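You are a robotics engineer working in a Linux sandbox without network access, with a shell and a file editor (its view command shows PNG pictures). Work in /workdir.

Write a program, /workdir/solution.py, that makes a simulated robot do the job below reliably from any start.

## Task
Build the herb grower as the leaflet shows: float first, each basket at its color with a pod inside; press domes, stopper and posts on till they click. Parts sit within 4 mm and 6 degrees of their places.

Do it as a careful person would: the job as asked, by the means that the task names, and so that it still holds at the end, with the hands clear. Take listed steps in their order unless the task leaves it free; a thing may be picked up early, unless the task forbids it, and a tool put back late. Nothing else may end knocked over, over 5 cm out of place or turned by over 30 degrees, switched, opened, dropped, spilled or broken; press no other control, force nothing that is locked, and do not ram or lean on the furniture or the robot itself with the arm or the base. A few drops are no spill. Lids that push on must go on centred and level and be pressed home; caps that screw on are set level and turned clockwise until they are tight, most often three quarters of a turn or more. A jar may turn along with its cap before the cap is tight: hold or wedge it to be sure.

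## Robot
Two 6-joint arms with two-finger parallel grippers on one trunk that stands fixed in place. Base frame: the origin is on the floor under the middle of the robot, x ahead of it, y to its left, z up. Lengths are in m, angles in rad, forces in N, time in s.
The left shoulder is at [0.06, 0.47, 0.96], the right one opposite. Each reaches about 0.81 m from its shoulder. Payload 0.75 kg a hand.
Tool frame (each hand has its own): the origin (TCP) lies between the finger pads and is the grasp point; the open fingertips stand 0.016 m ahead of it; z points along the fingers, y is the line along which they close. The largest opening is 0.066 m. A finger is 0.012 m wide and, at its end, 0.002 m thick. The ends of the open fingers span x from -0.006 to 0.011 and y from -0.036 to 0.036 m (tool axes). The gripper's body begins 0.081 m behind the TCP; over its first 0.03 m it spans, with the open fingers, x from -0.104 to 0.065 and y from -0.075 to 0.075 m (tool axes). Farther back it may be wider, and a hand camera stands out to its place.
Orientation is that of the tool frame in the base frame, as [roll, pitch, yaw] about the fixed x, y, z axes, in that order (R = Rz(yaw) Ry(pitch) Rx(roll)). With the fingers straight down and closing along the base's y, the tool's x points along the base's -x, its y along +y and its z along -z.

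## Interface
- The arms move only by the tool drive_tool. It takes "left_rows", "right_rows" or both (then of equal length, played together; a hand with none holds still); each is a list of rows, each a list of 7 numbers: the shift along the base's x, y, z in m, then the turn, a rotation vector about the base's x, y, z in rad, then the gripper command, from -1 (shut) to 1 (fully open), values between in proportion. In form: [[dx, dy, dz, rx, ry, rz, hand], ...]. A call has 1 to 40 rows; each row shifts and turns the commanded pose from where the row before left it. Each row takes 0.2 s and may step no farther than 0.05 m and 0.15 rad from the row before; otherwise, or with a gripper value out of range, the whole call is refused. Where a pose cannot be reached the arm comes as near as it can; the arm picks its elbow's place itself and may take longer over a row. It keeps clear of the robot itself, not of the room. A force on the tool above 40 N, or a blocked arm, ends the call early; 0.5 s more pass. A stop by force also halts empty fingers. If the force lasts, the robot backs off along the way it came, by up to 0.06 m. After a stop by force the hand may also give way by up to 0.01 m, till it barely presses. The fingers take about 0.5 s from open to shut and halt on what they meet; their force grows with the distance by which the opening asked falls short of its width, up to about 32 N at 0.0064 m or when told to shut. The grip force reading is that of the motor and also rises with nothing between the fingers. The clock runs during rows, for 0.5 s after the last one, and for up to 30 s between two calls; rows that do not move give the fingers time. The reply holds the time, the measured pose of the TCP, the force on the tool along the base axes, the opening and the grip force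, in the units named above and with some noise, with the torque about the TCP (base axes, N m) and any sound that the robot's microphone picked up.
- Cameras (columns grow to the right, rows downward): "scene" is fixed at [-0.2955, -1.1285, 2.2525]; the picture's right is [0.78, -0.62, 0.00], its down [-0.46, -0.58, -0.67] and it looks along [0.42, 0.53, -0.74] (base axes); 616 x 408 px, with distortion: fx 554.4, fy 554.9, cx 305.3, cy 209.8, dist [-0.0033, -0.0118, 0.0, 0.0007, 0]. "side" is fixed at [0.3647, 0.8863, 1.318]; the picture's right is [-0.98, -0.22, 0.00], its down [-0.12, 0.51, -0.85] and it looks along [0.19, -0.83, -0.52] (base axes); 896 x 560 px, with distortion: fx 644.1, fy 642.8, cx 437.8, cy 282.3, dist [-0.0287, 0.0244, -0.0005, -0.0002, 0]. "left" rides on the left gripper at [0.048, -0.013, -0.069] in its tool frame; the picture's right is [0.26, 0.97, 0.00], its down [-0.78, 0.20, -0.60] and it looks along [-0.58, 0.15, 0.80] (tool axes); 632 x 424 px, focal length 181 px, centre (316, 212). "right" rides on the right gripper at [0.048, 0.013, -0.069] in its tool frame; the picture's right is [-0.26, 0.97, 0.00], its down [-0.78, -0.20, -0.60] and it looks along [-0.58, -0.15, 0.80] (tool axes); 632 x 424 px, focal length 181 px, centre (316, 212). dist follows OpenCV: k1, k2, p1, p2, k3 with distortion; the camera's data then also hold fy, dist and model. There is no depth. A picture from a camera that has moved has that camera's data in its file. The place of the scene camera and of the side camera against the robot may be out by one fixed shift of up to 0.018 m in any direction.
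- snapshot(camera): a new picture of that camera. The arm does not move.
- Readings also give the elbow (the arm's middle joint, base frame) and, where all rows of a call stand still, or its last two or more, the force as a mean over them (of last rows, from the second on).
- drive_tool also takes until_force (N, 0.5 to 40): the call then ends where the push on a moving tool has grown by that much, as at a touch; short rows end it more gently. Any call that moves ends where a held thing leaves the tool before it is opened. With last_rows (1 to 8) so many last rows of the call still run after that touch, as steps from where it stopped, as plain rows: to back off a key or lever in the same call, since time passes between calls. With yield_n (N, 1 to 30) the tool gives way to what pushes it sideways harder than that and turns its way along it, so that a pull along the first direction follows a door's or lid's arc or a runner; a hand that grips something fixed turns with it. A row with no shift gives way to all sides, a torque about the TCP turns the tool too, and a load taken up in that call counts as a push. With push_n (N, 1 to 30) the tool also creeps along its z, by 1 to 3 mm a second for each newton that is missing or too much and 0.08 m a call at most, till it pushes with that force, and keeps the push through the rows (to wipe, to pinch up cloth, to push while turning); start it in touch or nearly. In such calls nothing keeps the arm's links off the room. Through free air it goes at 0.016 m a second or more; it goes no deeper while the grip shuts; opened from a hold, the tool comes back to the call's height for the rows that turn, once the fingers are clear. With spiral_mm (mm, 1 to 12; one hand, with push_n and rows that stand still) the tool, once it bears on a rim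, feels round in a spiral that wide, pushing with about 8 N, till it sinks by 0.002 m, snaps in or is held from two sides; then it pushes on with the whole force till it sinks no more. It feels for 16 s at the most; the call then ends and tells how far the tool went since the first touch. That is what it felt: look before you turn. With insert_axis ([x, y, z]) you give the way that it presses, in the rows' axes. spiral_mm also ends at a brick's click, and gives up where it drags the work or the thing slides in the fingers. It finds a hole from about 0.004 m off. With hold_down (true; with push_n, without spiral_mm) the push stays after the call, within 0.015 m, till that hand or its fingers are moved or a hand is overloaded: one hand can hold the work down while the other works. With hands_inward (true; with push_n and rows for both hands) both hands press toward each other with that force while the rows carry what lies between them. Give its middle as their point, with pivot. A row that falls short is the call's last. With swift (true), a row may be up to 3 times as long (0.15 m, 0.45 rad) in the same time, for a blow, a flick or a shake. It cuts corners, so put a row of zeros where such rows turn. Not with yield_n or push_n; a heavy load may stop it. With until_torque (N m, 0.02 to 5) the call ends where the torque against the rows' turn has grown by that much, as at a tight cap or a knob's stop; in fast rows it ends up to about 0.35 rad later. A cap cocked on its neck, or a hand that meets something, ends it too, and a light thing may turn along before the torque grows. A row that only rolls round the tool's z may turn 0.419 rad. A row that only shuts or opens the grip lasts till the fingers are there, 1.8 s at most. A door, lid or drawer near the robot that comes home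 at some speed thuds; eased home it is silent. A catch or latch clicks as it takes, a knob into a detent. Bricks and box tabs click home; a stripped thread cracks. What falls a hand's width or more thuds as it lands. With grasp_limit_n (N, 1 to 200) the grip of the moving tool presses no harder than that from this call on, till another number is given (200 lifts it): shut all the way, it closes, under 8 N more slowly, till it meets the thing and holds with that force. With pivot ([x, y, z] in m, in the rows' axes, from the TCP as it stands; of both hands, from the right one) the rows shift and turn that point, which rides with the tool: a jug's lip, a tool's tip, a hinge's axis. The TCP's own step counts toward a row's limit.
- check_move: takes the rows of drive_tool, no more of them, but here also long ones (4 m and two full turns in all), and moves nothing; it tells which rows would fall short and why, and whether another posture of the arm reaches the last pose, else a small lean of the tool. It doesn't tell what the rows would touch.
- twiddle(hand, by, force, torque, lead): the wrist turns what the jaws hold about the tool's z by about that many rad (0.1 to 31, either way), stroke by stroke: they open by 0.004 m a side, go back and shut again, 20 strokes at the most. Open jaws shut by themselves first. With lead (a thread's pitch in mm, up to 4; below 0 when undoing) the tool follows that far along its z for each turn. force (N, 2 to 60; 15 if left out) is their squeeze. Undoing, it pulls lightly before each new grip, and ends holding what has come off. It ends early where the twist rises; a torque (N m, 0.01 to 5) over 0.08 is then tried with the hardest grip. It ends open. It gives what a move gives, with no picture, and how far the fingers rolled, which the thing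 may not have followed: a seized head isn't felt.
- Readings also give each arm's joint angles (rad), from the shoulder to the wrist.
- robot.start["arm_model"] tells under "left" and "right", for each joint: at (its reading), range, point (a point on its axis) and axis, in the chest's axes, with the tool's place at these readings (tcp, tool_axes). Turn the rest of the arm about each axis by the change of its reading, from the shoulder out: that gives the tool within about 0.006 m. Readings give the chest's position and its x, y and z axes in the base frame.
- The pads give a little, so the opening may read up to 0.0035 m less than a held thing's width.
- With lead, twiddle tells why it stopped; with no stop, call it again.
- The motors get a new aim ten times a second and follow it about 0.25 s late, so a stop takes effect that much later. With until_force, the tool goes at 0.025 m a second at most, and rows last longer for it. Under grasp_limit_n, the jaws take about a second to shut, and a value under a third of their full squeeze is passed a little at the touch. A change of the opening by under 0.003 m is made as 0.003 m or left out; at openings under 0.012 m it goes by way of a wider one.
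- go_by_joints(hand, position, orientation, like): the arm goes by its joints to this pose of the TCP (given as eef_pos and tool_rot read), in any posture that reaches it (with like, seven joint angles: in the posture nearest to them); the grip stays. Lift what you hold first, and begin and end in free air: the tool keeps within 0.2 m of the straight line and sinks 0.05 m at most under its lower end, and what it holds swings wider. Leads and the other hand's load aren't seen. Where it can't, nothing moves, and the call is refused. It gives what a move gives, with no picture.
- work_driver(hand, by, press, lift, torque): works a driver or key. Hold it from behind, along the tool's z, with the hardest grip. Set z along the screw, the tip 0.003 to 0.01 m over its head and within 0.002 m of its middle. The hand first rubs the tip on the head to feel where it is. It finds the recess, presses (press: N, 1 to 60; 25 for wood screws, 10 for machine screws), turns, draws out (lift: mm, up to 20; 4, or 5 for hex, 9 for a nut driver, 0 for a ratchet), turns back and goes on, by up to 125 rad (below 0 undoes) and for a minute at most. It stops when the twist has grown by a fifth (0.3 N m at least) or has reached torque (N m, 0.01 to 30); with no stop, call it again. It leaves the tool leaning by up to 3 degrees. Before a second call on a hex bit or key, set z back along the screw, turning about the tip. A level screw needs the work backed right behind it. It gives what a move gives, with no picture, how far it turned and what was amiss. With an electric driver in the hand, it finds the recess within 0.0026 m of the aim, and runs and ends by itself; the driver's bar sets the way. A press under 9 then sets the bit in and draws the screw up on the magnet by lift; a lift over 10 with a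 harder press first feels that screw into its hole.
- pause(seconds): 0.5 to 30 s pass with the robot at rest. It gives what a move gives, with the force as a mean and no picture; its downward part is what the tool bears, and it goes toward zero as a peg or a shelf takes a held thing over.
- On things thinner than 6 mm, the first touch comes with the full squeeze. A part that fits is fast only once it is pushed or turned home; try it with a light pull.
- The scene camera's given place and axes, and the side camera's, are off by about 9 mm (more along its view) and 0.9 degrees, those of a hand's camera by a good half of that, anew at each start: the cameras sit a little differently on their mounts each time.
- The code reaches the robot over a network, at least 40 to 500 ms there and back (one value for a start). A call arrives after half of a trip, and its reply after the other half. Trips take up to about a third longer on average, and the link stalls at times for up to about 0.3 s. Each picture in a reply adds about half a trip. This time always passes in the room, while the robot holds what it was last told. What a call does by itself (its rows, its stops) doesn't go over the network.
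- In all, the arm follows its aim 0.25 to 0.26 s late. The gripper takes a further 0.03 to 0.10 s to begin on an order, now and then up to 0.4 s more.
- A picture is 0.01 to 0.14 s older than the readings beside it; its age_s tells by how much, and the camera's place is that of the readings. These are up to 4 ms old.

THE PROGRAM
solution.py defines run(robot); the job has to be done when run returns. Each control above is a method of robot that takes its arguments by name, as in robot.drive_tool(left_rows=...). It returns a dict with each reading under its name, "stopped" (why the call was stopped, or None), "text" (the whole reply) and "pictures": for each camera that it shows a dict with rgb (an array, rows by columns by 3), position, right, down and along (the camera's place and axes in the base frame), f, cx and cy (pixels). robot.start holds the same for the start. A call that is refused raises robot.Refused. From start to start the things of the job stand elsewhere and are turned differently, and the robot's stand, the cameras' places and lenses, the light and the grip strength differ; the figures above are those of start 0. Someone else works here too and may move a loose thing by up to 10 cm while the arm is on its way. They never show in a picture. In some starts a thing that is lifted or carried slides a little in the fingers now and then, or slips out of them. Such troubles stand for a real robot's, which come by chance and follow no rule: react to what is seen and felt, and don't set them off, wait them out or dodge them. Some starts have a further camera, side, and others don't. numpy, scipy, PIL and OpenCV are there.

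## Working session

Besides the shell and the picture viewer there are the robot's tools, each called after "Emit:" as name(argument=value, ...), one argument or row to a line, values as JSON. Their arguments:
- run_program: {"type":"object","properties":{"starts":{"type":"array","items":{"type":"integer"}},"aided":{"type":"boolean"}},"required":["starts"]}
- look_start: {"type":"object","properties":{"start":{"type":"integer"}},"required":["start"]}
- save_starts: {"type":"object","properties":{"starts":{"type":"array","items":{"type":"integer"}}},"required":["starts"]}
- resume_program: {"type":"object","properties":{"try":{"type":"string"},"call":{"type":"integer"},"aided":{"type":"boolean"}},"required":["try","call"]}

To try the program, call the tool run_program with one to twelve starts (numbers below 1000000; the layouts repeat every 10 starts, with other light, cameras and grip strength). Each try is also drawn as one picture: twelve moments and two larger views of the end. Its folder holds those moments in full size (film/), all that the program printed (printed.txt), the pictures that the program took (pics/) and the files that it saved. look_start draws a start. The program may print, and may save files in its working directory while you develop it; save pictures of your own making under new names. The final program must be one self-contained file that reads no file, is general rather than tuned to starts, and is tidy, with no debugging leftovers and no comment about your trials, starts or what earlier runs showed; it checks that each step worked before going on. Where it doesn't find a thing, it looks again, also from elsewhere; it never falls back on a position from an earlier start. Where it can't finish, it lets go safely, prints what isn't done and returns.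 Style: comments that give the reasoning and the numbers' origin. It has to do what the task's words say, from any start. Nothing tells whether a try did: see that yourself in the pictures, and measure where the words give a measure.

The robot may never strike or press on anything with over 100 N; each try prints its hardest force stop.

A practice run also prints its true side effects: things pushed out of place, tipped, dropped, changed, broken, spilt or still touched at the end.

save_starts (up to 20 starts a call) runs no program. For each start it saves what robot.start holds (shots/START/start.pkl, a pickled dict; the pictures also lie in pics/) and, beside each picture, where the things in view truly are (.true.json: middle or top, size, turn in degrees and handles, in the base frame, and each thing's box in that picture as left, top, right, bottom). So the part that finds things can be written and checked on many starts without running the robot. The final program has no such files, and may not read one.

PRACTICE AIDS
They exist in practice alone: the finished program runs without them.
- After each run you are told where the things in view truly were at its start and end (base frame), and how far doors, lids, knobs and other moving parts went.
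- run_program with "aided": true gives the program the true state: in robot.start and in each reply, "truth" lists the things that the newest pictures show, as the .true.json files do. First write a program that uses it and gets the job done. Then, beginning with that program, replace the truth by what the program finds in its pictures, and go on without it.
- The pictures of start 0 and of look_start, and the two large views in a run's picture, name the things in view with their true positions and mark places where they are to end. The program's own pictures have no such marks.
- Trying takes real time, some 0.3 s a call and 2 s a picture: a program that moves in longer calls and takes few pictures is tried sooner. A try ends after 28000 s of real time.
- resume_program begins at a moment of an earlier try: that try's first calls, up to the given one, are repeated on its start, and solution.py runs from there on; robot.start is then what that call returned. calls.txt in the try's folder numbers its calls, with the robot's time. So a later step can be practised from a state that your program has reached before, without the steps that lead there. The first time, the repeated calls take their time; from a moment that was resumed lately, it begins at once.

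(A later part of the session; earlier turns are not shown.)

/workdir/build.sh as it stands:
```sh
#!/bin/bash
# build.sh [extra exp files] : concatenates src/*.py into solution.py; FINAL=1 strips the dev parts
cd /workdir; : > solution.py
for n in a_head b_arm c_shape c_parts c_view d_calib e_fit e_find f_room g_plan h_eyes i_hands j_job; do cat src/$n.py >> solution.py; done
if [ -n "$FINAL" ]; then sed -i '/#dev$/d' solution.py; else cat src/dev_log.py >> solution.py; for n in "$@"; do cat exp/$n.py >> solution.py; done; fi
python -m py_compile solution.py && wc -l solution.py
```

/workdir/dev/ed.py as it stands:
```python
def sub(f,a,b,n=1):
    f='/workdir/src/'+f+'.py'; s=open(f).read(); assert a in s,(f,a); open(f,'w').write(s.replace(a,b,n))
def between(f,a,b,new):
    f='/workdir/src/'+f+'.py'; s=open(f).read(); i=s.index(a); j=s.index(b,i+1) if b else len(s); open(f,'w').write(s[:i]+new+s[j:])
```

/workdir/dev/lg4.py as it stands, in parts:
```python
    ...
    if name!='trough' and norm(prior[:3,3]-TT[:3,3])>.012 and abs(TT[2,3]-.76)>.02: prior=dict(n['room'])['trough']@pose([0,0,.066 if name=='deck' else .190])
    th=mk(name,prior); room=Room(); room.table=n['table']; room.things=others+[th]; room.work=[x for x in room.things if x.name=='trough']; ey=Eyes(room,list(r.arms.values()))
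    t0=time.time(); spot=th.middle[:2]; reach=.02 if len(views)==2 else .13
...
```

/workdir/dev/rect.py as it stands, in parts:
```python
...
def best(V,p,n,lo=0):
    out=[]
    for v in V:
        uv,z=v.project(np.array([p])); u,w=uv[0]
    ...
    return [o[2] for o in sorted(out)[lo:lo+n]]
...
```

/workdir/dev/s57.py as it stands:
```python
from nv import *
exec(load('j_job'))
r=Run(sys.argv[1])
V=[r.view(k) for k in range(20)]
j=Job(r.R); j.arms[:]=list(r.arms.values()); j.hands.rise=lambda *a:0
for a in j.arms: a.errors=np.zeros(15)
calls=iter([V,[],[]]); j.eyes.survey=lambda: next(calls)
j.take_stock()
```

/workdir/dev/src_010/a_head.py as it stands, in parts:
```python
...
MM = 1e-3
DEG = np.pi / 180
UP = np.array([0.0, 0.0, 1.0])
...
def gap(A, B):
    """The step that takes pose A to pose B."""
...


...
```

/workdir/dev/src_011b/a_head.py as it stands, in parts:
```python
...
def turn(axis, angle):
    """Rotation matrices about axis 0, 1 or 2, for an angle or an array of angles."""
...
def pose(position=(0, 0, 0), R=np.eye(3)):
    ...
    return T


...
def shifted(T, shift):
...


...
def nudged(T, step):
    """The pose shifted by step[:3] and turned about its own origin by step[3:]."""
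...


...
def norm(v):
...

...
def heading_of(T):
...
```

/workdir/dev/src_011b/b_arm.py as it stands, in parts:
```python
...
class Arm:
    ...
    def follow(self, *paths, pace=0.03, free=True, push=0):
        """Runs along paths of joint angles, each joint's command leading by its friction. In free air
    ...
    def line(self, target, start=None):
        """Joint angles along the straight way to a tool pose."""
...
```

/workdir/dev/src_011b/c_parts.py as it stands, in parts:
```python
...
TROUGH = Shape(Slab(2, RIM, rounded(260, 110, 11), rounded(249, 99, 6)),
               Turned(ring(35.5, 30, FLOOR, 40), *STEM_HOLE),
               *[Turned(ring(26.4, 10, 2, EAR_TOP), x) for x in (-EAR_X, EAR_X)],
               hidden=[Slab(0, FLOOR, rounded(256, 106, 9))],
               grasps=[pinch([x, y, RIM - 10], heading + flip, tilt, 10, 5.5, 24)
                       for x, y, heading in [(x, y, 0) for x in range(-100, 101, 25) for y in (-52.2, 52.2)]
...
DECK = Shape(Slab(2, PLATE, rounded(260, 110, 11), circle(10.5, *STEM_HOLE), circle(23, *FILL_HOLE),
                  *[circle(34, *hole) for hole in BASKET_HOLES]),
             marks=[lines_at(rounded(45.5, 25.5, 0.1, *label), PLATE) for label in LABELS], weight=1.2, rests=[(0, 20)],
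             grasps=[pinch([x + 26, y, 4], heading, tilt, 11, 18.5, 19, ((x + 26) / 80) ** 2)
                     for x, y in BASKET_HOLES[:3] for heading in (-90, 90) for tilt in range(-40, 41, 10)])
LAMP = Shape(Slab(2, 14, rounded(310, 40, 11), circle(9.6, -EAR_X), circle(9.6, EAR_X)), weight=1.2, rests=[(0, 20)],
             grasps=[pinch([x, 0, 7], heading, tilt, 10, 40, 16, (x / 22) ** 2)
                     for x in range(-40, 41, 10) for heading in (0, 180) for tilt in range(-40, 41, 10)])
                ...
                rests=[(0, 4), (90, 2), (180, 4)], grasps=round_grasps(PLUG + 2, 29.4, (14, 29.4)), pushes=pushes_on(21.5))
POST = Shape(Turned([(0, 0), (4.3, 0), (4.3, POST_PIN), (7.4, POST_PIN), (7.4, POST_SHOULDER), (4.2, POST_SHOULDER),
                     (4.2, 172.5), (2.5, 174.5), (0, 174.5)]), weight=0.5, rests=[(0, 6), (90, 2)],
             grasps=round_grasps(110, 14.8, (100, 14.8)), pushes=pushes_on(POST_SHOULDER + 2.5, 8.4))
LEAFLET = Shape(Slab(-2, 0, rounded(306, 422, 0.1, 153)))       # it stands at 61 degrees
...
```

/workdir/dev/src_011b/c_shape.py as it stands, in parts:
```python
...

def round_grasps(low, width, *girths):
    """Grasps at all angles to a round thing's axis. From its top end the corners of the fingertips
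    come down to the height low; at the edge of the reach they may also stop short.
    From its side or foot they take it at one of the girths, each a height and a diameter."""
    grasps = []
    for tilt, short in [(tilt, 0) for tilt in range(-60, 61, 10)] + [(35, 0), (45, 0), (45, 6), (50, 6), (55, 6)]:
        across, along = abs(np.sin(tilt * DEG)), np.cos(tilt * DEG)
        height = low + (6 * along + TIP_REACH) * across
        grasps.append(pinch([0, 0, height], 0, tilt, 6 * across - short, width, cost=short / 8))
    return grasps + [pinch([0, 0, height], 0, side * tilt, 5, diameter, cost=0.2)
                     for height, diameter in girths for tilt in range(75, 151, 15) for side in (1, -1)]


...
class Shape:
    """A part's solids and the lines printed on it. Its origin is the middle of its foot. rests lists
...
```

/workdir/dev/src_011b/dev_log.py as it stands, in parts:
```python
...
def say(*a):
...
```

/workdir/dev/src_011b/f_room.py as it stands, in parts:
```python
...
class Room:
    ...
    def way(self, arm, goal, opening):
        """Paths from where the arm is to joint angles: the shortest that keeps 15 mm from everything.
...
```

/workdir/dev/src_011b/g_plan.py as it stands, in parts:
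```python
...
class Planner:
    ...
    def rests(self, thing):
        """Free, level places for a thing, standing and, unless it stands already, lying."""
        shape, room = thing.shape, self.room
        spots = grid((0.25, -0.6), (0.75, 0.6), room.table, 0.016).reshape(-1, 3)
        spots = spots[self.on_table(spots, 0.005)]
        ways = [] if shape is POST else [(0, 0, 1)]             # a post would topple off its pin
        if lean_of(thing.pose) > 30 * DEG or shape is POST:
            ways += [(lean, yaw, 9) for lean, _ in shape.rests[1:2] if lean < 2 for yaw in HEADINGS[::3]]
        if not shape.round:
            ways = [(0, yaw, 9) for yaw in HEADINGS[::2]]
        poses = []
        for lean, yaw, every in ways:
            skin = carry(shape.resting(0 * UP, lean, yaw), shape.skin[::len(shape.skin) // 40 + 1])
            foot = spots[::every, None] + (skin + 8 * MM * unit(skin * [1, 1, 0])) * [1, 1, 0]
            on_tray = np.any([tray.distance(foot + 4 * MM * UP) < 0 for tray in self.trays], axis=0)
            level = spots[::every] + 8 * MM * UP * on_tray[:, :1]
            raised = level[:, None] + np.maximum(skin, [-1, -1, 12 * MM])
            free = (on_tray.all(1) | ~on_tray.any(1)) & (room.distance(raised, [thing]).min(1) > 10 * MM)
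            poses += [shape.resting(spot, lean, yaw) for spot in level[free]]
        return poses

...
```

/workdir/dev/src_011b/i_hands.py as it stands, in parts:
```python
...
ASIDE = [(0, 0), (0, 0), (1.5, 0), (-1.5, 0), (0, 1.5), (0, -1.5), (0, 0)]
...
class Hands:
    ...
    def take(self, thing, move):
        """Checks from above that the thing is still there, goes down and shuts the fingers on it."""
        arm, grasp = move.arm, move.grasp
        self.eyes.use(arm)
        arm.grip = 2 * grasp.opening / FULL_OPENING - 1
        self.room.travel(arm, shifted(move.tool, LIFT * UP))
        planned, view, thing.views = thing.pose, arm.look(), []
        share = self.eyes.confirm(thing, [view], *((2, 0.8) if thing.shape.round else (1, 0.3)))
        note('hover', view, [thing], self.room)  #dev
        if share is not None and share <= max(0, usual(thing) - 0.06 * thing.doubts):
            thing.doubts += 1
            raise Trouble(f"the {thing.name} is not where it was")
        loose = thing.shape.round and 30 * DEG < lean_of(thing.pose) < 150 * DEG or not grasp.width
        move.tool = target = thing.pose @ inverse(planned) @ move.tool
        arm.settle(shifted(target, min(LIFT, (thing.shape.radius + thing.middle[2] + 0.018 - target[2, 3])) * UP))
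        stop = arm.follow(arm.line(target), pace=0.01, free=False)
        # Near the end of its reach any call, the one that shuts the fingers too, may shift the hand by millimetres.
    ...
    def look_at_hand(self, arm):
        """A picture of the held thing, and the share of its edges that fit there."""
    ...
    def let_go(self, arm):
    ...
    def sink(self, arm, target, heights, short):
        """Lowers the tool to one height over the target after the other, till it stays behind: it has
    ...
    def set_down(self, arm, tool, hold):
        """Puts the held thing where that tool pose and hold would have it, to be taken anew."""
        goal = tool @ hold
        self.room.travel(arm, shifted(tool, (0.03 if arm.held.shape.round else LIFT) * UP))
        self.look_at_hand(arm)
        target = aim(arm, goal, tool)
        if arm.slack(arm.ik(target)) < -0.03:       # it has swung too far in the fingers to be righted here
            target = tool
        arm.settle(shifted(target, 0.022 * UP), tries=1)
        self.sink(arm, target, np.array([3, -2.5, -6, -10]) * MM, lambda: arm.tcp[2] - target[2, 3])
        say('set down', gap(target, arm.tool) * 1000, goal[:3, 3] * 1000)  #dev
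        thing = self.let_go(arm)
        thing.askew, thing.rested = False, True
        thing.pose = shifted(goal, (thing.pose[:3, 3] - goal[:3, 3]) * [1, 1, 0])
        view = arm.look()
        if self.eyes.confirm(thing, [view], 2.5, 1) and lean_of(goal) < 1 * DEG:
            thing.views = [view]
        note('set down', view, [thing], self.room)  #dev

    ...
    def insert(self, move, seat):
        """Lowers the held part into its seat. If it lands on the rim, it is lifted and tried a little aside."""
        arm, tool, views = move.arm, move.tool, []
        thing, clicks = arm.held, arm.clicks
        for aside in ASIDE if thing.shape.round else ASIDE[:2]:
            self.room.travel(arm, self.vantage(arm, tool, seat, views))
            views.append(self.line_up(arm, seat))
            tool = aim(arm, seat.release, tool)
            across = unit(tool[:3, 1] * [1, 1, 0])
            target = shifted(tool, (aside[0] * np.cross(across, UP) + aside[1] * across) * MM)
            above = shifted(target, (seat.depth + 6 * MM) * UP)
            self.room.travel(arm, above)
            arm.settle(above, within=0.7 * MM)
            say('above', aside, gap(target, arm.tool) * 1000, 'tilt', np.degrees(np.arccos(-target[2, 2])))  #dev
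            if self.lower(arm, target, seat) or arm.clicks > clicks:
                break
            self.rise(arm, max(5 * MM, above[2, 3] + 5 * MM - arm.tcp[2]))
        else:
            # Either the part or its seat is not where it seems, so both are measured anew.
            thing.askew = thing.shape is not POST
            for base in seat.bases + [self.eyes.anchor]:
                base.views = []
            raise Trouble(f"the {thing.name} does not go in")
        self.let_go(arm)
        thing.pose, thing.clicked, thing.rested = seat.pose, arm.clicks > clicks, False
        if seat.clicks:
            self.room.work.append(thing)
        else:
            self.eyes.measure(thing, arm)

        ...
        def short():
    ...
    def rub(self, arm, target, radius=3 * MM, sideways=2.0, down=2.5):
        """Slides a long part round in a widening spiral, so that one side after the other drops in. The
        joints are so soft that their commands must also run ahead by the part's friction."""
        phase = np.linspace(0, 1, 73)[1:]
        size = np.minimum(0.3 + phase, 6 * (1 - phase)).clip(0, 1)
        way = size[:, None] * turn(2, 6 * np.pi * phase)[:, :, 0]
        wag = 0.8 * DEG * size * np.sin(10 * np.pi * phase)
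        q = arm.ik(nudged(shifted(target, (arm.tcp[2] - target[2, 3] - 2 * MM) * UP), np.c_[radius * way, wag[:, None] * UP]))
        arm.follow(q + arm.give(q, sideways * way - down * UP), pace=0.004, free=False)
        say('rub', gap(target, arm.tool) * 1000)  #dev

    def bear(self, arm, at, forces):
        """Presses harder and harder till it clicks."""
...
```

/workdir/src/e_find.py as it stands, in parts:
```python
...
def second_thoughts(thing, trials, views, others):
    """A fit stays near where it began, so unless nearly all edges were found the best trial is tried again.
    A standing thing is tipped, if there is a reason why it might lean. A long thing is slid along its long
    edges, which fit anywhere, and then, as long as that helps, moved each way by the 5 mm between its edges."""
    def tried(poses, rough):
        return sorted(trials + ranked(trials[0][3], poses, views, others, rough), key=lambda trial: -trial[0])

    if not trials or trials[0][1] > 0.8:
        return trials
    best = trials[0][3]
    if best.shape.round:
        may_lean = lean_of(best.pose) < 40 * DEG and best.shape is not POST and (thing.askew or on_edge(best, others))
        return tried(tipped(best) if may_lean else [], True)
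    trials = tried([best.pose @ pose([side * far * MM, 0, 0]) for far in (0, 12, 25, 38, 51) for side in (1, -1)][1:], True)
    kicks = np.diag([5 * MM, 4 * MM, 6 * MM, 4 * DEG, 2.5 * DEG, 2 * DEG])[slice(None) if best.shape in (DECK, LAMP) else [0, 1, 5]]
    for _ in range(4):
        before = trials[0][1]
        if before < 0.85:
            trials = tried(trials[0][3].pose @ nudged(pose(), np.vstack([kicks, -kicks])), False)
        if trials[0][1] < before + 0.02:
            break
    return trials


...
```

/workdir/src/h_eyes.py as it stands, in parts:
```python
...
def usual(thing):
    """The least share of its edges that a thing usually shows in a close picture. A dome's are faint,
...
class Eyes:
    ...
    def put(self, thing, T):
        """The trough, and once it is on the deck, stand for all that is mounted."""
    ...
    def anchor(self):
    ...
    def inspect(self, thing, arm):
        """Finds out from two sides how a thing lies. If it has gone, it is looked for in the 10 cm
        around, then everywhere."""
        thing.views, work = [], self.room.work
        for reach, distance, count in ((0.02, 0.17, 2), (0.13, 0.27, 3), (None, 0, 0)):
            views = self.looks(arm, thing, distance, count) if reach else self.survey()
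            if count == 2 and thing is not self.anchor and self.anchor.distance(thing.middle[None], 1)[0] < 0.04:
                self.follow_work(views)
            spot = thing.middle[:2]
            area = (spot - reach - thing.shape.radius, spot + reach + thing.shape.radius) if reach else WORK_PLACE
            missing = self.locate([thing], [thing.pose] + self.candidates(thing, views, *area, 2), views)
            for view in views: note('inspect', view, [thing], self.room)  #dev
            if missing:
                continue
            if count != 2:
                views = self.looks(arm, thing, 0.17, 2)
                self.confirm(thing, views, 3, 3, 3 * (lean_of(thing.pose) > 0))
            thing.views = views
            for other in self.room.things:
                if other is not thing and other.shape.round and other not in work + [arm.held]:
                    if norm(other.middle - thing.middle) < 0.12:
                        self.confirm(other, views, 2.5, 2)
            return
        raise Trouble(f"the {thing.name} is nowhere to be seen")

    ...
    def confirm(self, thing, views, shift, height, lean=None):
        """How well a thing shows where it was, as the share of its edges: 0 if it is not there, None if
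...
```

```bash
cd /workdir && cat > /tmp/e.py <<'E'
import sys; sys.path.insert(0,'dev')
from ed import *
between('e_find','    kicks = np.diag(','    return trials\n\n\ndef leaflet','''    kicks = [(5, 0, 0, 0, 0, 0), (0, 4, 0, 0, 0, 0), (0, 0, 0, 0, 0, 2)]
    if best.shape in (DECK, LAMP):              # these may lie askew on their seats
        kicks += [(0, 0, 6, 0, 0, 0), (0, 0, 0, 4, 0, 0), (0, 0, 0, 10, 0, 0), (0, 0, 0, 0, 2.5, 0), (0, 0, 0, 0, 6, 0)]
    kicks = nudged(pose(), np.vstack([np.zeros(6), kicks, np.negative(kicks)]) * np.repeat([MM, DEG], 3))
    for _ in range(4):
        before, T = trials[0][1], trials[0][3].pose
        if best.shape is TROUGH and thing.pose is not None:
            T = pose([*T[:2, 3], thing.pose[2, 3]], turn(2, heading_of(T)))
        if before < 0.85:
            trials = tried(T @ kicks, False)
        if trials[0][1] < before + 0.02:
            break
''')
sub('h_eyes','''        thing.views, work = [], self.room.work
''','''        thing.views, work = [], self.room.work
        if thing.shape is TROUGH:
            self.put(thing, shifted(thing.pose, (self.room.table - thing.pose[2, 3]) * UP))
''')
E
python /tmp/e.py && cd dev && sed -i 's/    th=mk(name,prior); room=Room()/    if name=="trough": prior=shifted(prior,(n["table"]-prior[2,3])*UP)\n    th=mk(name,prior); room=Room()/' lg4.py && python lg4.py '01[01]_*' | grep -v "lamp\|53 9[2-9]" | cut -c1-150
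```

```text
010_start41 130 trough 2 tilt 0 was [ 1.8  2.6 -0.3] | now 0.65 [ 1.8  2.8 -0.7] 0.47 t 2.6
010_start41 202 trough 2 tilt 0 was [ 2.6 -3.  -6.5] | now 0.9 [-0.4 -0.4 -1.1] 0.45 t 0.95
010_start43 138 trough 2 tilt 0 was [ 0.1 -1.4 -2.2] | now 0.87 [-0.1 -1.4 -3.4] 0.5 t 0.97
010_start43 1038 trough 2 tilt 0 was [ 0.5 -4.2 -5.5] | now 0.89 [ 1.1 -2.5 -4.5] 0.1 t 0.83
010_start45 570 trough 2 tilt 0 was [0.  0.  0.4] | now 0.66 [-0.4 -0.2 -0.7] 0.49 t 2.46
010_start45 640 trough 2 tilt 0 was [-0.2  0.   0.2] | now 0.65 [-0.4 -0.  -0.5] 0.43 t 2.38
010_start45 719 trough 2 tilt 0 was [-0.3 -0.3 -1.1] | now 0.66 [-0.4 -0.1 -0.7] 0.42 t 2.59
010_start49 158 trough 2 tilt 0 was [ 0.  -0.2 -2.5] | now 0.63 [-0.1 -0.1 -1.9] 0.48 t 2.04
011_start53 141 trough 2 tilt 0 was [-2.4 -2.2  1.3] | now 0.9 [-2.8 -1.5  1.8] 0.53 t 0.92
011_start53 535 trough 2 tilt 0 was [ 0.4 -2.  -2.1] | now 0.78 [-1.8 -2.6  3.2] 0.09 t 1.87
011_start53 544 deck 2 tilt 7 was [  3.   11.5 -14.2] | now 0.46 [ -0.3   6.1 -15.4] 0.31 t 3.16
011_start53 560 deck 3 tilt 7 was [-5.8  1.2  0.6] | now 0.95 [-4.1  1.3  4.1] 7.02 t 4.57
011_start53 582 deck 2 tilt 7 was [-6.  -0.   7.7] | now 0.93 [-3.   0.3  4.6] 6.6 t 3.33
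011_start53 702 trough 2 tilt 0 was [-1.6 -3.1 -0.5] | now 0.83 [-1.8  2.4  3.2] 0.86 t 3.16
011_start53 712 deck 2 tilt 7 was [-2.9  1.7  6.8] | now 0.88 [-2.8  1.3  6. ] 7.19 t 3.13
011_start53 834 deck 2 tilt 0 was [-3.8  2.   5.8] | now 0.85 [-3.4  1.4  3.1] 1.24 t 1.76
011_start53 912 trough 2 tilt 0 was [ 1.2 -3.4  0.7] | now 0.78 [-2.3 -2.8  1. ] 0.52 t 2.14
011_start58 144 trough 2 tilt 0 was [-1.1 -4.2 -4. ] | now 0.95 [0.5 1.9 1. ] 0.2 t 0.92
011_start58 457 trough 2 tilt 0 was [-1.6 -6.6 -5.5] | now 0.94 [0.9 1.4 0.9] 0.21 t 0.92
011_start58 564 trough 2 tilt 0 was [-3.  -6.8 -5.6] | now 0.78 [0.6 2.5 1.5] 0.33 t 1.95
011_start58 581 trough 3 tilt 0 was [-0.4  2.4  4. ] | now 0.73 [0.2 2.8 2.1] 0.3 t 3.3
011_start58 602 deck 2 tilt 14 was [1.1 3.3 0.6] | now 0.95 [1.2 2.6 2.5] 13.34 t 4.14
011_start58 615 deck 2 tilt 14 was [1.3 3.7 6.8] | now 0.92 [1.1 2.6 2.8] 12.53 t 3.72
011_start58 628 deck 2 tilt 14 was [1.1 3.7 6.8] | now 0.62 [1.2 3.8 7.3] 1.48 t 2.91
011_start58 641 deck 2 tilt 14 was [1.2 3.5 6.3] | now 0.93 [1.2 2.6 2.7] 13.51 t 4.11
011_start58 654 deck 2 tilt 14 was [1.1 3.3 7. ] | now 0.63 [1.4 3.5 7. ] 1.3 t 2.98
011_start58 667 deck 2 tilt 14 was [1.2 3.3 7.2] | now 0.63 [1.6 3.6 7.1] 1.17 t 3.03
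011_start58 680 deck 2 tilt 14 was [1.3 3.6 6.9] | now 0.93 [1.3 2.8 2.6] 13.7 t 4.16
011_start58 694 deck 2 tilt 14 was [1.2 3.3 7.2] | now 0.96 [1.3 2.5 2.8] 13.01 t 4.14
011_start59 144 trough 2 tilt 0 was [-1.9  1.3  3.1] | now 0.93 [-1.8  1.7  2.7] 0.49 t 0.89
011_start59 182 trough 2 tilt 0 was [-1.7  2.1  3.8] | now 0.93 [-1.7  2.2  3.4] 0.21 t 0.89
011_start59 796 deck 2 tilt 5 was [-1.8  3.6  6.3] | now 0.89 [-1.6  2.9  4.9] 3.86 t 1.87
011_start59 934 deck 2 tilt 13 was [-7.1 16.4 12.6] | now 0.97 [0.1 1.  3.6] 12.49 t 2.99
011_start59 947 deck 2 tilt 13 was [ -4.9 -15.5 -30.8] | now 0.9 [0.1 0.7 4.1] 12.95 t 3.09
011_start59 983 trough 3 tilt 0 was [  2.   -4.8 -15.8] | now 0.73 [ 0.3 -0.8  2.8] 0.76 t 3.06
011_start59 1007 trough 2 tilt 0 was [ 0.6 -3.1 -8.4] | now 0.79 [-0.9  1.4  2.6] 0.14 t 2.54
011_start59 1028 trough 2 tilt 0 was [ 2.9 -0.9 -5. ] | now 0.73 [1.1 0.2 0.8] 1.21 t 2.63
011_start59 1072 trough 2 tilt 0 was [-0.2  0.1  0.4] | now 0.74 [-0.9  1.4  3.3] 0.64 t 2.33
011_start59 1096 trough 2 tilt 0 was [ 0.5 -0.5 -1.2] | now 0.73 [-1.   1.5  3. ] 0.41 t 2.36
011_start60 440 trough 2 tilt 0 was [  7.6  -2.6 -13.4] | now 0.89 [-1.1 -0.3  1.7] 0.16 t 2.3
011_start60 611 deck 2 tilt 0 was [-47.1 -15.8   8.8] | now 0.58 [-5.2  3.7 11.6] 1.63 t 3.88
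011_start60 622 deck 2 tilt 0 was [-1.4  2.   4.1] | now 0.96 [-1.1  1.6  2.9] 0.49 t 1.84
011_start63 687 trough 2 tilt 0 was [ 2.7 -5.1 -2.5] | now 0.88 [-1.   0.   1.6] 0.75 t 1.99
```

```bash
cd /workdir && cat dev/dk.py | head -30; for r in runs/010_* runs/011_*; do awk -v r=$r '/===== deck/{f=1} /===== (.*basket|post)/{f=0} f&&/in hand deck/{h=$5" "$6" w"$NF} f&&/ short /{s=$3; hh=h; t=$1} f&&/seated\? deck/{print r,t,"short",s,"hand",hh,"|",$0}' $r/out.txt; done | cut -c6-150
```

```text
# deck attempts: true offset at 'above' and outcome
import sys,re,glob; sys.path.insert(0,'/workdir'); import util, numpy as np
name=sys.argv[2] if len(sys.argv)>2 else 'deck'; mx=int(sys.argv[3]) if len(sys.argv)>3 else 4
for d in sorted(glob.glob(f'/workdir/runs/{sys.argv[1]}_start*')):
    L=util.calls(d); T={}; t=0
    for nm,kw,rep in L:
        t=rep.get('time_s',t)
        if rep.get('truth'): T[round(t)]=rep['truth']
    def rel(t):
        tr=T.get(t,[]); A=[x for x in tr if name in x['name']]; B=[x for x in tr if 'trough' in x['name']]
        if not(A and B): return '?'
        a,b=A[0],B[0]; y=np.radians(b['yaw']); v=np.subtract(a['centre'],b['centre'])*1000; c,s=np.cos(y),np.sin(y)
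        return f"{c*v[0]+s*v[1]:.1f},{-s*v[0]+c*v[1]:.1f},{v[2]:.0f},y{(a['yaw']-b['yaw']+90)%180-90:.0f},t{a['tilt']}"
    on=False; out=[]
    for l in open(d+'/out.txt'):
        if '=====' in l: on=name in l
        if not on: continue
        m=re.match(r'(\d+) (above|short|seated\?|TROUBLE|rub) ?(.*)',l)
        if m:
            t=int(m[1])
            if m[2]=='above': out.append(f"| {rel(t)}")
            elif m[2]=='short': out[-1]+=f" >{float(m[3].split()[0]):.1f} ({rel(t)})"
            elif out: out[-1]+=' '+m[2][:4]+re.sub(' +',' ',m[3][-22:])
    print(d[-2:],len(out),' '.join(out[:mx]))
010_start40 315 short 0.0 hand 0 0.93 w17.0 | 329 seated? deck [-0.   0.1 -0.1] 0.44
010_start41 488 short 2.65 hand 0 0.94 w14.9 | 500 seated? deck [-0.8  0.6  0.8] 0.45
010_start43 342 short 2.14 hand 0 0.96 w15.2 | 356 seated? deck [-0.4  1.1  2.9] 0.82
010_start43 543 short 17.31 hand 0 0.95 w16.8 | 561 seated? deck [4.3 1.5 9.4] 0.82
010_start43 543 short 17.31 hand 0 0.95 w16.8 | 570 seated? deck [3.  3.2 9.5] 0.0
010_start43 754 short 6.89 hand 0 0.93 w14.8 | 768 seated? deck [ 4.5  0.4 10. ] 0.0
010_start43 754 short 6.89 hand 0 0.93 w14.8 | 778 seated? deck [3.1 2.3 8.9] 0.0
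010_start43 950 short 25.64 hand 0 0.93 w14.8 | 966 seated? deck [ 6.3  1.3 11.6] 0.0
010_start43 950 short 25.64 hand 0 0.93 w14.8 | 976 seated? deck [ 5.1  3.4 10.6] 0.0
010_start43 1009 short 11.97 hand 0 0.58 w16.8 | 1039 seated? deck [-1.3  2.5  8.5] 0.0
010_start43 1009 short 11.97 hand 0 0.58 w16.8 | 1047 seated? deck [-2.6  4.4 10.9] 0.0
010_start43 1223 short 4.65 hand 0 0.94 w16.8 | 1237 seated? deck [-1.5 -0.1  8.5] 0.0
010_start43 1223 short 4.65 hand 0 0.94 w16.8 | 1243 seated? deck [-2.5  1.4  8.3] 0.0
010_start43 1273 short 3.19 hand 0 0.93 w16.8 | 1288 seated? deck [-0.4  1.   2.7] 0.82
010_start44 310 short 2.29 hand 0 0.94 w16.8 | 326 seated? deck [-0.1  0.3  0.4] 0.51
010_start46 263 short 1.71 hand 0 0.96 w16.9 | 275 seated? deck [-2.4  1.6  3.4] 0.18
010_start46 380 short 1.07 hand 2 0.61 w16.9 | 394 seated? deck [-3.8  1.4  5.9] 1.44
010_start46 434 short 2.21 hand 0 0.95 w16.9 | 447 seated? deck [-1.7  1.6  1.9] 0.23
010_start48 310 short 1.25 hand 0 0.95 w16.9 | 324 seated? deck [-0.6 -1.   1.2] 0.19
010_start49 338 short 1.44 hand 0 0.94 w16.9 | 349 seated? deck [-0.7  1.4  0. ] 0.21
010_start50 400 short 0.89 hand 0 0.93 w16.8 | 414 seated? deck [-0.1  2.1  1.1] 0.31
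010_start51 417 short 2.25 hand 0 0.92 w17.0 | 433 seated? deck [0.6 0.1 0.7] 0.44
011_start52 524 short -0.41 hand 0 0.94 w16.9 | 538 seated? deck [-0.3  1.1 -0. ] 0.2 [0.7 0.3]
011_start53 507 short 3.75 hand 5 0.51 w11.4 | 572 seated? deck [-5.8 -7.  12.1] 0.0 [0. 0.]
011_start53 507 short 3.75 hand 5 0.51 w11.4 | 582 seated? deck [-8.2 -7.4 24.8] 6.45 [28.7 -2.3]
011_start53 674 short 5.08 hand 0 0.81 w14.7 | 712 seated? deck [-6.2 -8.5 23.2] 6.93 [31.3 -0.8]
011_start53 806 short 3.66 hand 15 0.87 w14.3 | 834 seated? deck [-2.2  6.2  6.8] 0.0 [0. 0.]
011_start53 889 short 3.71 hand 0 0.93 w16.9 | 921 seated? deck [  1.5  -9.3 -20.9] 0.0 [0. 0.]
011_start53 889 short 3.71 hand 0 0.93 w16.9 | 966 seated? deck [ -0.4  -6.7 -20.6] 0.0 [0. 0.]
011_start53 889 short 3.71 hand 0 0.93 w16.9 | 977 seated? deck [  9.6   6.7 -10.8] 0.0 [0. 0.]
011_start53 889 short 3.71 hand 0 0.93 w16.9 | 991 seated? deck [-4.5  3.3  2.2] 0.0 [0. 0.]
011_start54 707 short 0.93 hand 0 0.92 w17.0 | 720 seated? deck [-0.1 -0.6  0.2] 0.35 [-0.2 -0.7]
011_start55 465 short 0.57 hand 0 0.88 w16.8 | 480 seated? deck [ 0.4  0.3 -0.4] 0.32 [0.9 0.5]
011_start56 561 short -1.38 hand 0 0.94 w17.0 | 575 seated? deck [ 0.7  0.2 -0.9] 0.29 [1.1 0.3]
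011_start58 540 short 1.16 hand 34 0.4 w14.3 | 602 seated? deck [-6.2 -8.1  0.8] 0.0 [0. 0.]
011_start58 540 short 1.16 hand 34 0.4 w14.3 | 615 seated? deck [-6.1 -7.7  7. ] 0.0 [0. 0.]
011_start58 540 short 1.16 hand 34 0.4 w14.3 | 628 seated? deck [-6.2 -7.7  7. ] 0.0 [0. 0.]
011_start58 540 short 1.16 hand 34 0.4 w14.3 | 641 seated? deck [-6.1 -7.9  6.5] 0.0 [0. 0.]
011_start58 540 short 1.16 hand 34 0.4 w14.3 | 654 seated? deck [-6.2 -8.1  7.2] 0.0 [0. 0.]
011_start58 540 short 1.16 hand 34 0.4 w14.3 | 668 seated? deck [-6.1 -8.1  7.4] 0.0 [0. 0.]
011_start58 540 short 1.16 hand 34 0.4 w14.3 | 681 seated? deck [-6.  -7.8  7.1] 0.0 [0. 0.]
011_start58 540 short 1.16 hand 34 0.4 w14.3 | 694 seated? deck [-6.1 -8.1  7.4] 0.0 [0. 0.]
011_start59 664 short -6.4 hand 8 0.55 w11.8 | 677 seated? deck [-1.9  0.9  5.6] 3.82 [-2.8 -7.2]
011_start59 776 short 2.23 hand 15 0.65 w13.7 | 796 seated? deck [-3.5 -1.5  6.9] 0.0 [0. 0.]
011_start59 898 short 8.08 hand 25 0.94 w15.6 | 934 seated? deck [ 5.2 -2.  21.1] 0.0 [0. 0.]
011_start60 592 short -0.15 hand 30 0.61 w15.3 | 623 seated? deck [-1.3  2.9  4.8] 0.0 [0. 0.]
011_start60 679 short 1.8 hand 0 0.94 w17.0 | 691 seated? deck [-0.5  3.4  4.9] 1.13 [ 4.8 -0.8]
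011_start60 728 short 0.83 hand 0 0.95 w17.0 | 740 seated? deck [-0.1  1.8  2.3] 0.4 [ 1.8 -0.1]
011_start61 498 short -1.17 hand 0 0.94 w17.0 | 514 seated? deck [-0.1 -0.   0.3] 0.39 [-0.2  0.8]
011_start62 453 short -0.59 hand 0 0.93 w16.9 | 467 seated? deck [-1.3 -0.2  0.8] 0.46 [1.2 0.7]
011_start63 883 short 2.04 hand 0 0.91 w17.0 | 897 seated? deck [0.7 0.1 0.9] 0.75 [ 3.4 -0.1]
```

```bash
cd /workdir && cat > /tmp/e.py <<'E'
import sys; sys.path.insert(0,'dev')
from ed import *
sub('c_shape','def round_grasps(low, width, *girths):','def round_grasps(low, width, *girths, back=60):')
sub('c_shape','''    come down to the height low; at the edge of the reach they may also stop short.
''','''    come down to the height low, tilted back by no more than back; at the edge of the reach they may also stop short.
''')
sub('c_shape','for tilt in range(-60, 61, 10)] + [(35','for tilt in range(-back, 61, 10)] + [(35')
sub('c_parts','round_grasps(110, 14.8, (100, 14.8)), pushes','round_grasps(110, 14.8, (100, 14.8), back=10), pushes')
sub('c_parts','POST = Shape(','# Tilted far back, the camera would look down the post and not see how it sits in the fingers.\nPOST = Shape(')
sub('i_hands','''        share = self.eyes.confirm(thing, [view], *((2, 0.8) if thing.shape.round else (1, 0.3)))
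''','''        share = self.eyes.confirm(thing, [view], *((1, 0.8, 0.4) if thing.shape is POST else (2, 0.8) if thing.shape.round else (1, 0.3)))
''')
sub('i_hands','''        for aside in ASIDE if thing.shape.round else ASIDE[:2]:
''','''        for aside in ASIDE[:{DECK: 1, LAMP: 2}.get(thing.shape)]:         # a miss loosens the hold on a long part
''')
sub('i_hands','''        self.let_go(arm)
        thing.pose, thing.clicked''','''        if thing.shape is LAMP:
            # The posts have 3 mm of play at their tops, so the bar is drawn over the middle of the deck.
            arm.follow(arm.line(shifted(arm.tool, (self.eyes.anchor.middle - thing.middle) * [1, 1, 0])), pace=0.004, free=False)
            for post in seat.bases:
                post.pose = pose(post.pose[:3, 3])
        self.let_go(arm)
        thing.pose, thing.clicked''')
between('i_hands','        if not shape.round:\n            # Higher up','        phase = np.linspace','''        # A deck that rides on its 6 mm lip hardly shows it; higher up it has met the float's stem, which only gives way.
        for low, high, radius in {DECK: [(-9, 7.5, 4), (2, 7.5, 4)], LAMP: [(seat.slack / MM, 25, 5)] * 4}.get(shape, []):
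            if low < short() / MM < high:
                self.rub(arm, target, radius * MM)
                self.sink(arm, target, [-4 * MM], short)
        if not shape.round and self.look_at_hand(arm)[1] < usual(arm.held) + 0.08 * (shape is DECK):
            return False
        # Through the grip alone a part takes 0.45 of the squeeze; then the fingers just slide.
        if seat.clicks and short() < seat.slack + 2 * MM:
            self.bear(arm, arm.hold[:3, 3], np.arange(4.5, 0.45 * shape.squeeze, 4.5))
        say('short', short() * 1000, gap(target, arm.tool) * 1000)  #dev
        skidded = seat.clicks and norm(gap(target, arm.tool)[:2]) > 6 * MM
        return short() < seat.slack and not skidded

    def rub(self, arm, target, radius):
        """Slides a long part round in a widening spiral, so that one side after the other drops in. The joints
        are so soft that their commands must also run ahead by the part's friction, 1.2 N under a push of 1.4 N."""
''')
sub('i_hands','sideways * way - down * UP','1.2 * way - 1.4 * UP')
E
python /tmp/e.py; grep -h "in hand lamp" runs/011_*/out.txt runs/010_*/out.txt | awk '{print $7}' | sort -n | tr '\n' ' '; echo; ./build.sh && cd dev && for r in 011_start57 011_start53 010_start44 010_start41; do python s57.py $r 2>&1 | grep "trough\|deck\|lamp\|tray\|leaflet\|Error\|rror" | cut -c1-110; done
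```

```text
0.58 0.59 0.59 0.62 0.62 0.63 0.69 0.72 0.72 0.73 0.74 0.75 0.75 0.77 0.78 0.79 0.8 0.8 0.81 0.81 0.81 0.81 0.83 0.83 0.83 0.83 0.83 0.83 0.84 0.84 0.84 0.84 0.85 0.85 0.85 0.85 0.85 0.85 0.85 0.85 0.85 0.85 0.86 0.86 0.86 0.86 0.86 0.86 0.86 0.86 0.86 0.86 0.86 0.86 0.86 0.86 0.86 0.86 0.86 0.86 0.86 0.86 0.86 0.86 0.87 0.87 0.87 0.87 0.87 0.87 0.87 0.87 0.87 0.87 0.87 0.87 0.87 0.87 0.87 0.87 0.87 0.87 0.87 0.88 0.88 0.88 0.88 0.88 0.88 0.88 0.88 0.88 0.88 0.88 0.88 0.88 0.88 0.88 0.88 0.88 0.88 0.88 0.88 0.88 0.88 0.88 0.88 0.88 0.88 0.88 0.88 0.88 0.88 0.88 0.88 0.88 0.88 0.88 0.88 0.88 0.88 0.88 0.88 0.88 0.89 0.89 0.89 0.89 0.89 0.89 0.89 0.89 0.89 0.89 0.89 0.89 0.89 0.89 0.89 0.89 0.89 0.89 0.89 0.89 0.89 0.89 0.9 0.9 0.9 0.9 0.9 0.9 0.9 0.9 0.9 0.9 0.9 0.9 0.9 0.9 0.9 0.91 0.91 0.91 0.91 0.91 0.91 0.91 0.91 0.91 0.91 0.91 0.91 0.91 0.91 0.91 0.91 0.91 0.91 0.92 0.92 0.92 0.92 0.92 0.92 0.92 0.92 0.92 0.92 0.93 
2280 solution.py
locate leaflet 0.85 0.34 lean 59.98 [836.8 303.5 874.9] 
locate trough 0.76 0.63 lean 0.77 [503.1 203.4 773.5] 
locate deck 0.93 0.6 lean 0.14 [521.8 590.  765.1] 
locate lamp bar 0.82 0.35 lean 0.66 [523.6 483.3 766.5] 
locate small tray 0.9 0.84 lean 0.29 [ 525.5 -109.5  766.7] 
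locate large tray 0.78 0.78 lean 0.23 [523.3 528.1 752.5] 
locate leaflet 0.78 0.33 lean 59.76 [852.5 138.4 868. ] 
locate trough 0.79 0.66 lean 0.39 [491.3 164.  770.7] 
locate deck 0.91 0.49 lean 0.3 [523.6 533.9 762.2] 
locate lamp bar 0.84 0.48 lean 0.63 [521.9 427.  764.1] 
locate small tray 0.78 0.87 lean 0.26 [ 541.2 -163.8  765.5] 
locate large tray 0.77 0.64 lean 0.26 [523.1 472.1 750. ] 
locate leaflet 0.87 0.35 lean 59.62 [892.1 152.5 875.9] 
locate trough 0.73 0.61 lean 0.34 [546.1 167.6 773.6] 
locate deck 0.81 0.49 lean 0.13 [582.8 535.7 765.3] 
locate lamp bar 0.76 0.41 lean 0.28 [581.2 428.3 768.8] 
locate small tray 0.87 0.89 lean 0.47 [ 576.7 -156.7  767.6] 
locate large tray 0.71 0.77 lean 0.29 [582.3 473.  753.4] 
locate leaflet 0.93 0.33 lean 60.08 [903.6  91.5 878.8] 
locate trough 0.74 0.68 lean 0.55 [498.3  63.6 775.3] 
locate deck 0.95 0.65 lean 0.23 [571.8 436.1 767.6] 
locate lamp bar 0.94 0.49 lean 0.22 [571.7 329.  769.7] 
locate small tray 0.78 0.89 lean 0.32 [ 573.3 -255.1  768.9] 
locate large tray 0.81 0.69 lean 0.3 [571.8 374.  754.9] 
```

```bash
cd /workdir && cat > /tmp/e.py <<'E'
import sys; sys.path.insert(0,'dev')
from ed import *
sub('i_hands','''        if not shape.round and self.look_at_hand(arm)[1] < usual(arm.held) + 0.08 * (shape is DECK):
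            return False
''','''        if not shape.round and self.look_at_hand(arm)[1] < 0.7 and shape is DECK:
            return False                    # it has twisted in the fingers; otherwise 0.9 of its edges show
''')
E
python /tmp/e.py; ./build.sh && cd dev && timeout 550 python fake2.py 20 2>&1 | tail -15
```

```text
2280 solution.py
15 pull? worst inf 1.12 [-60.  60.   0.   0.   0.   0.]
42 pull? worst 1.12 1.12 [-0. -0.  0.  0.  0.  0.]
628 improvise yellow basket [22.  6. -1. 13. 18. 41. 47. 48.] 5.3
20 sim 1993 cpu 34
```

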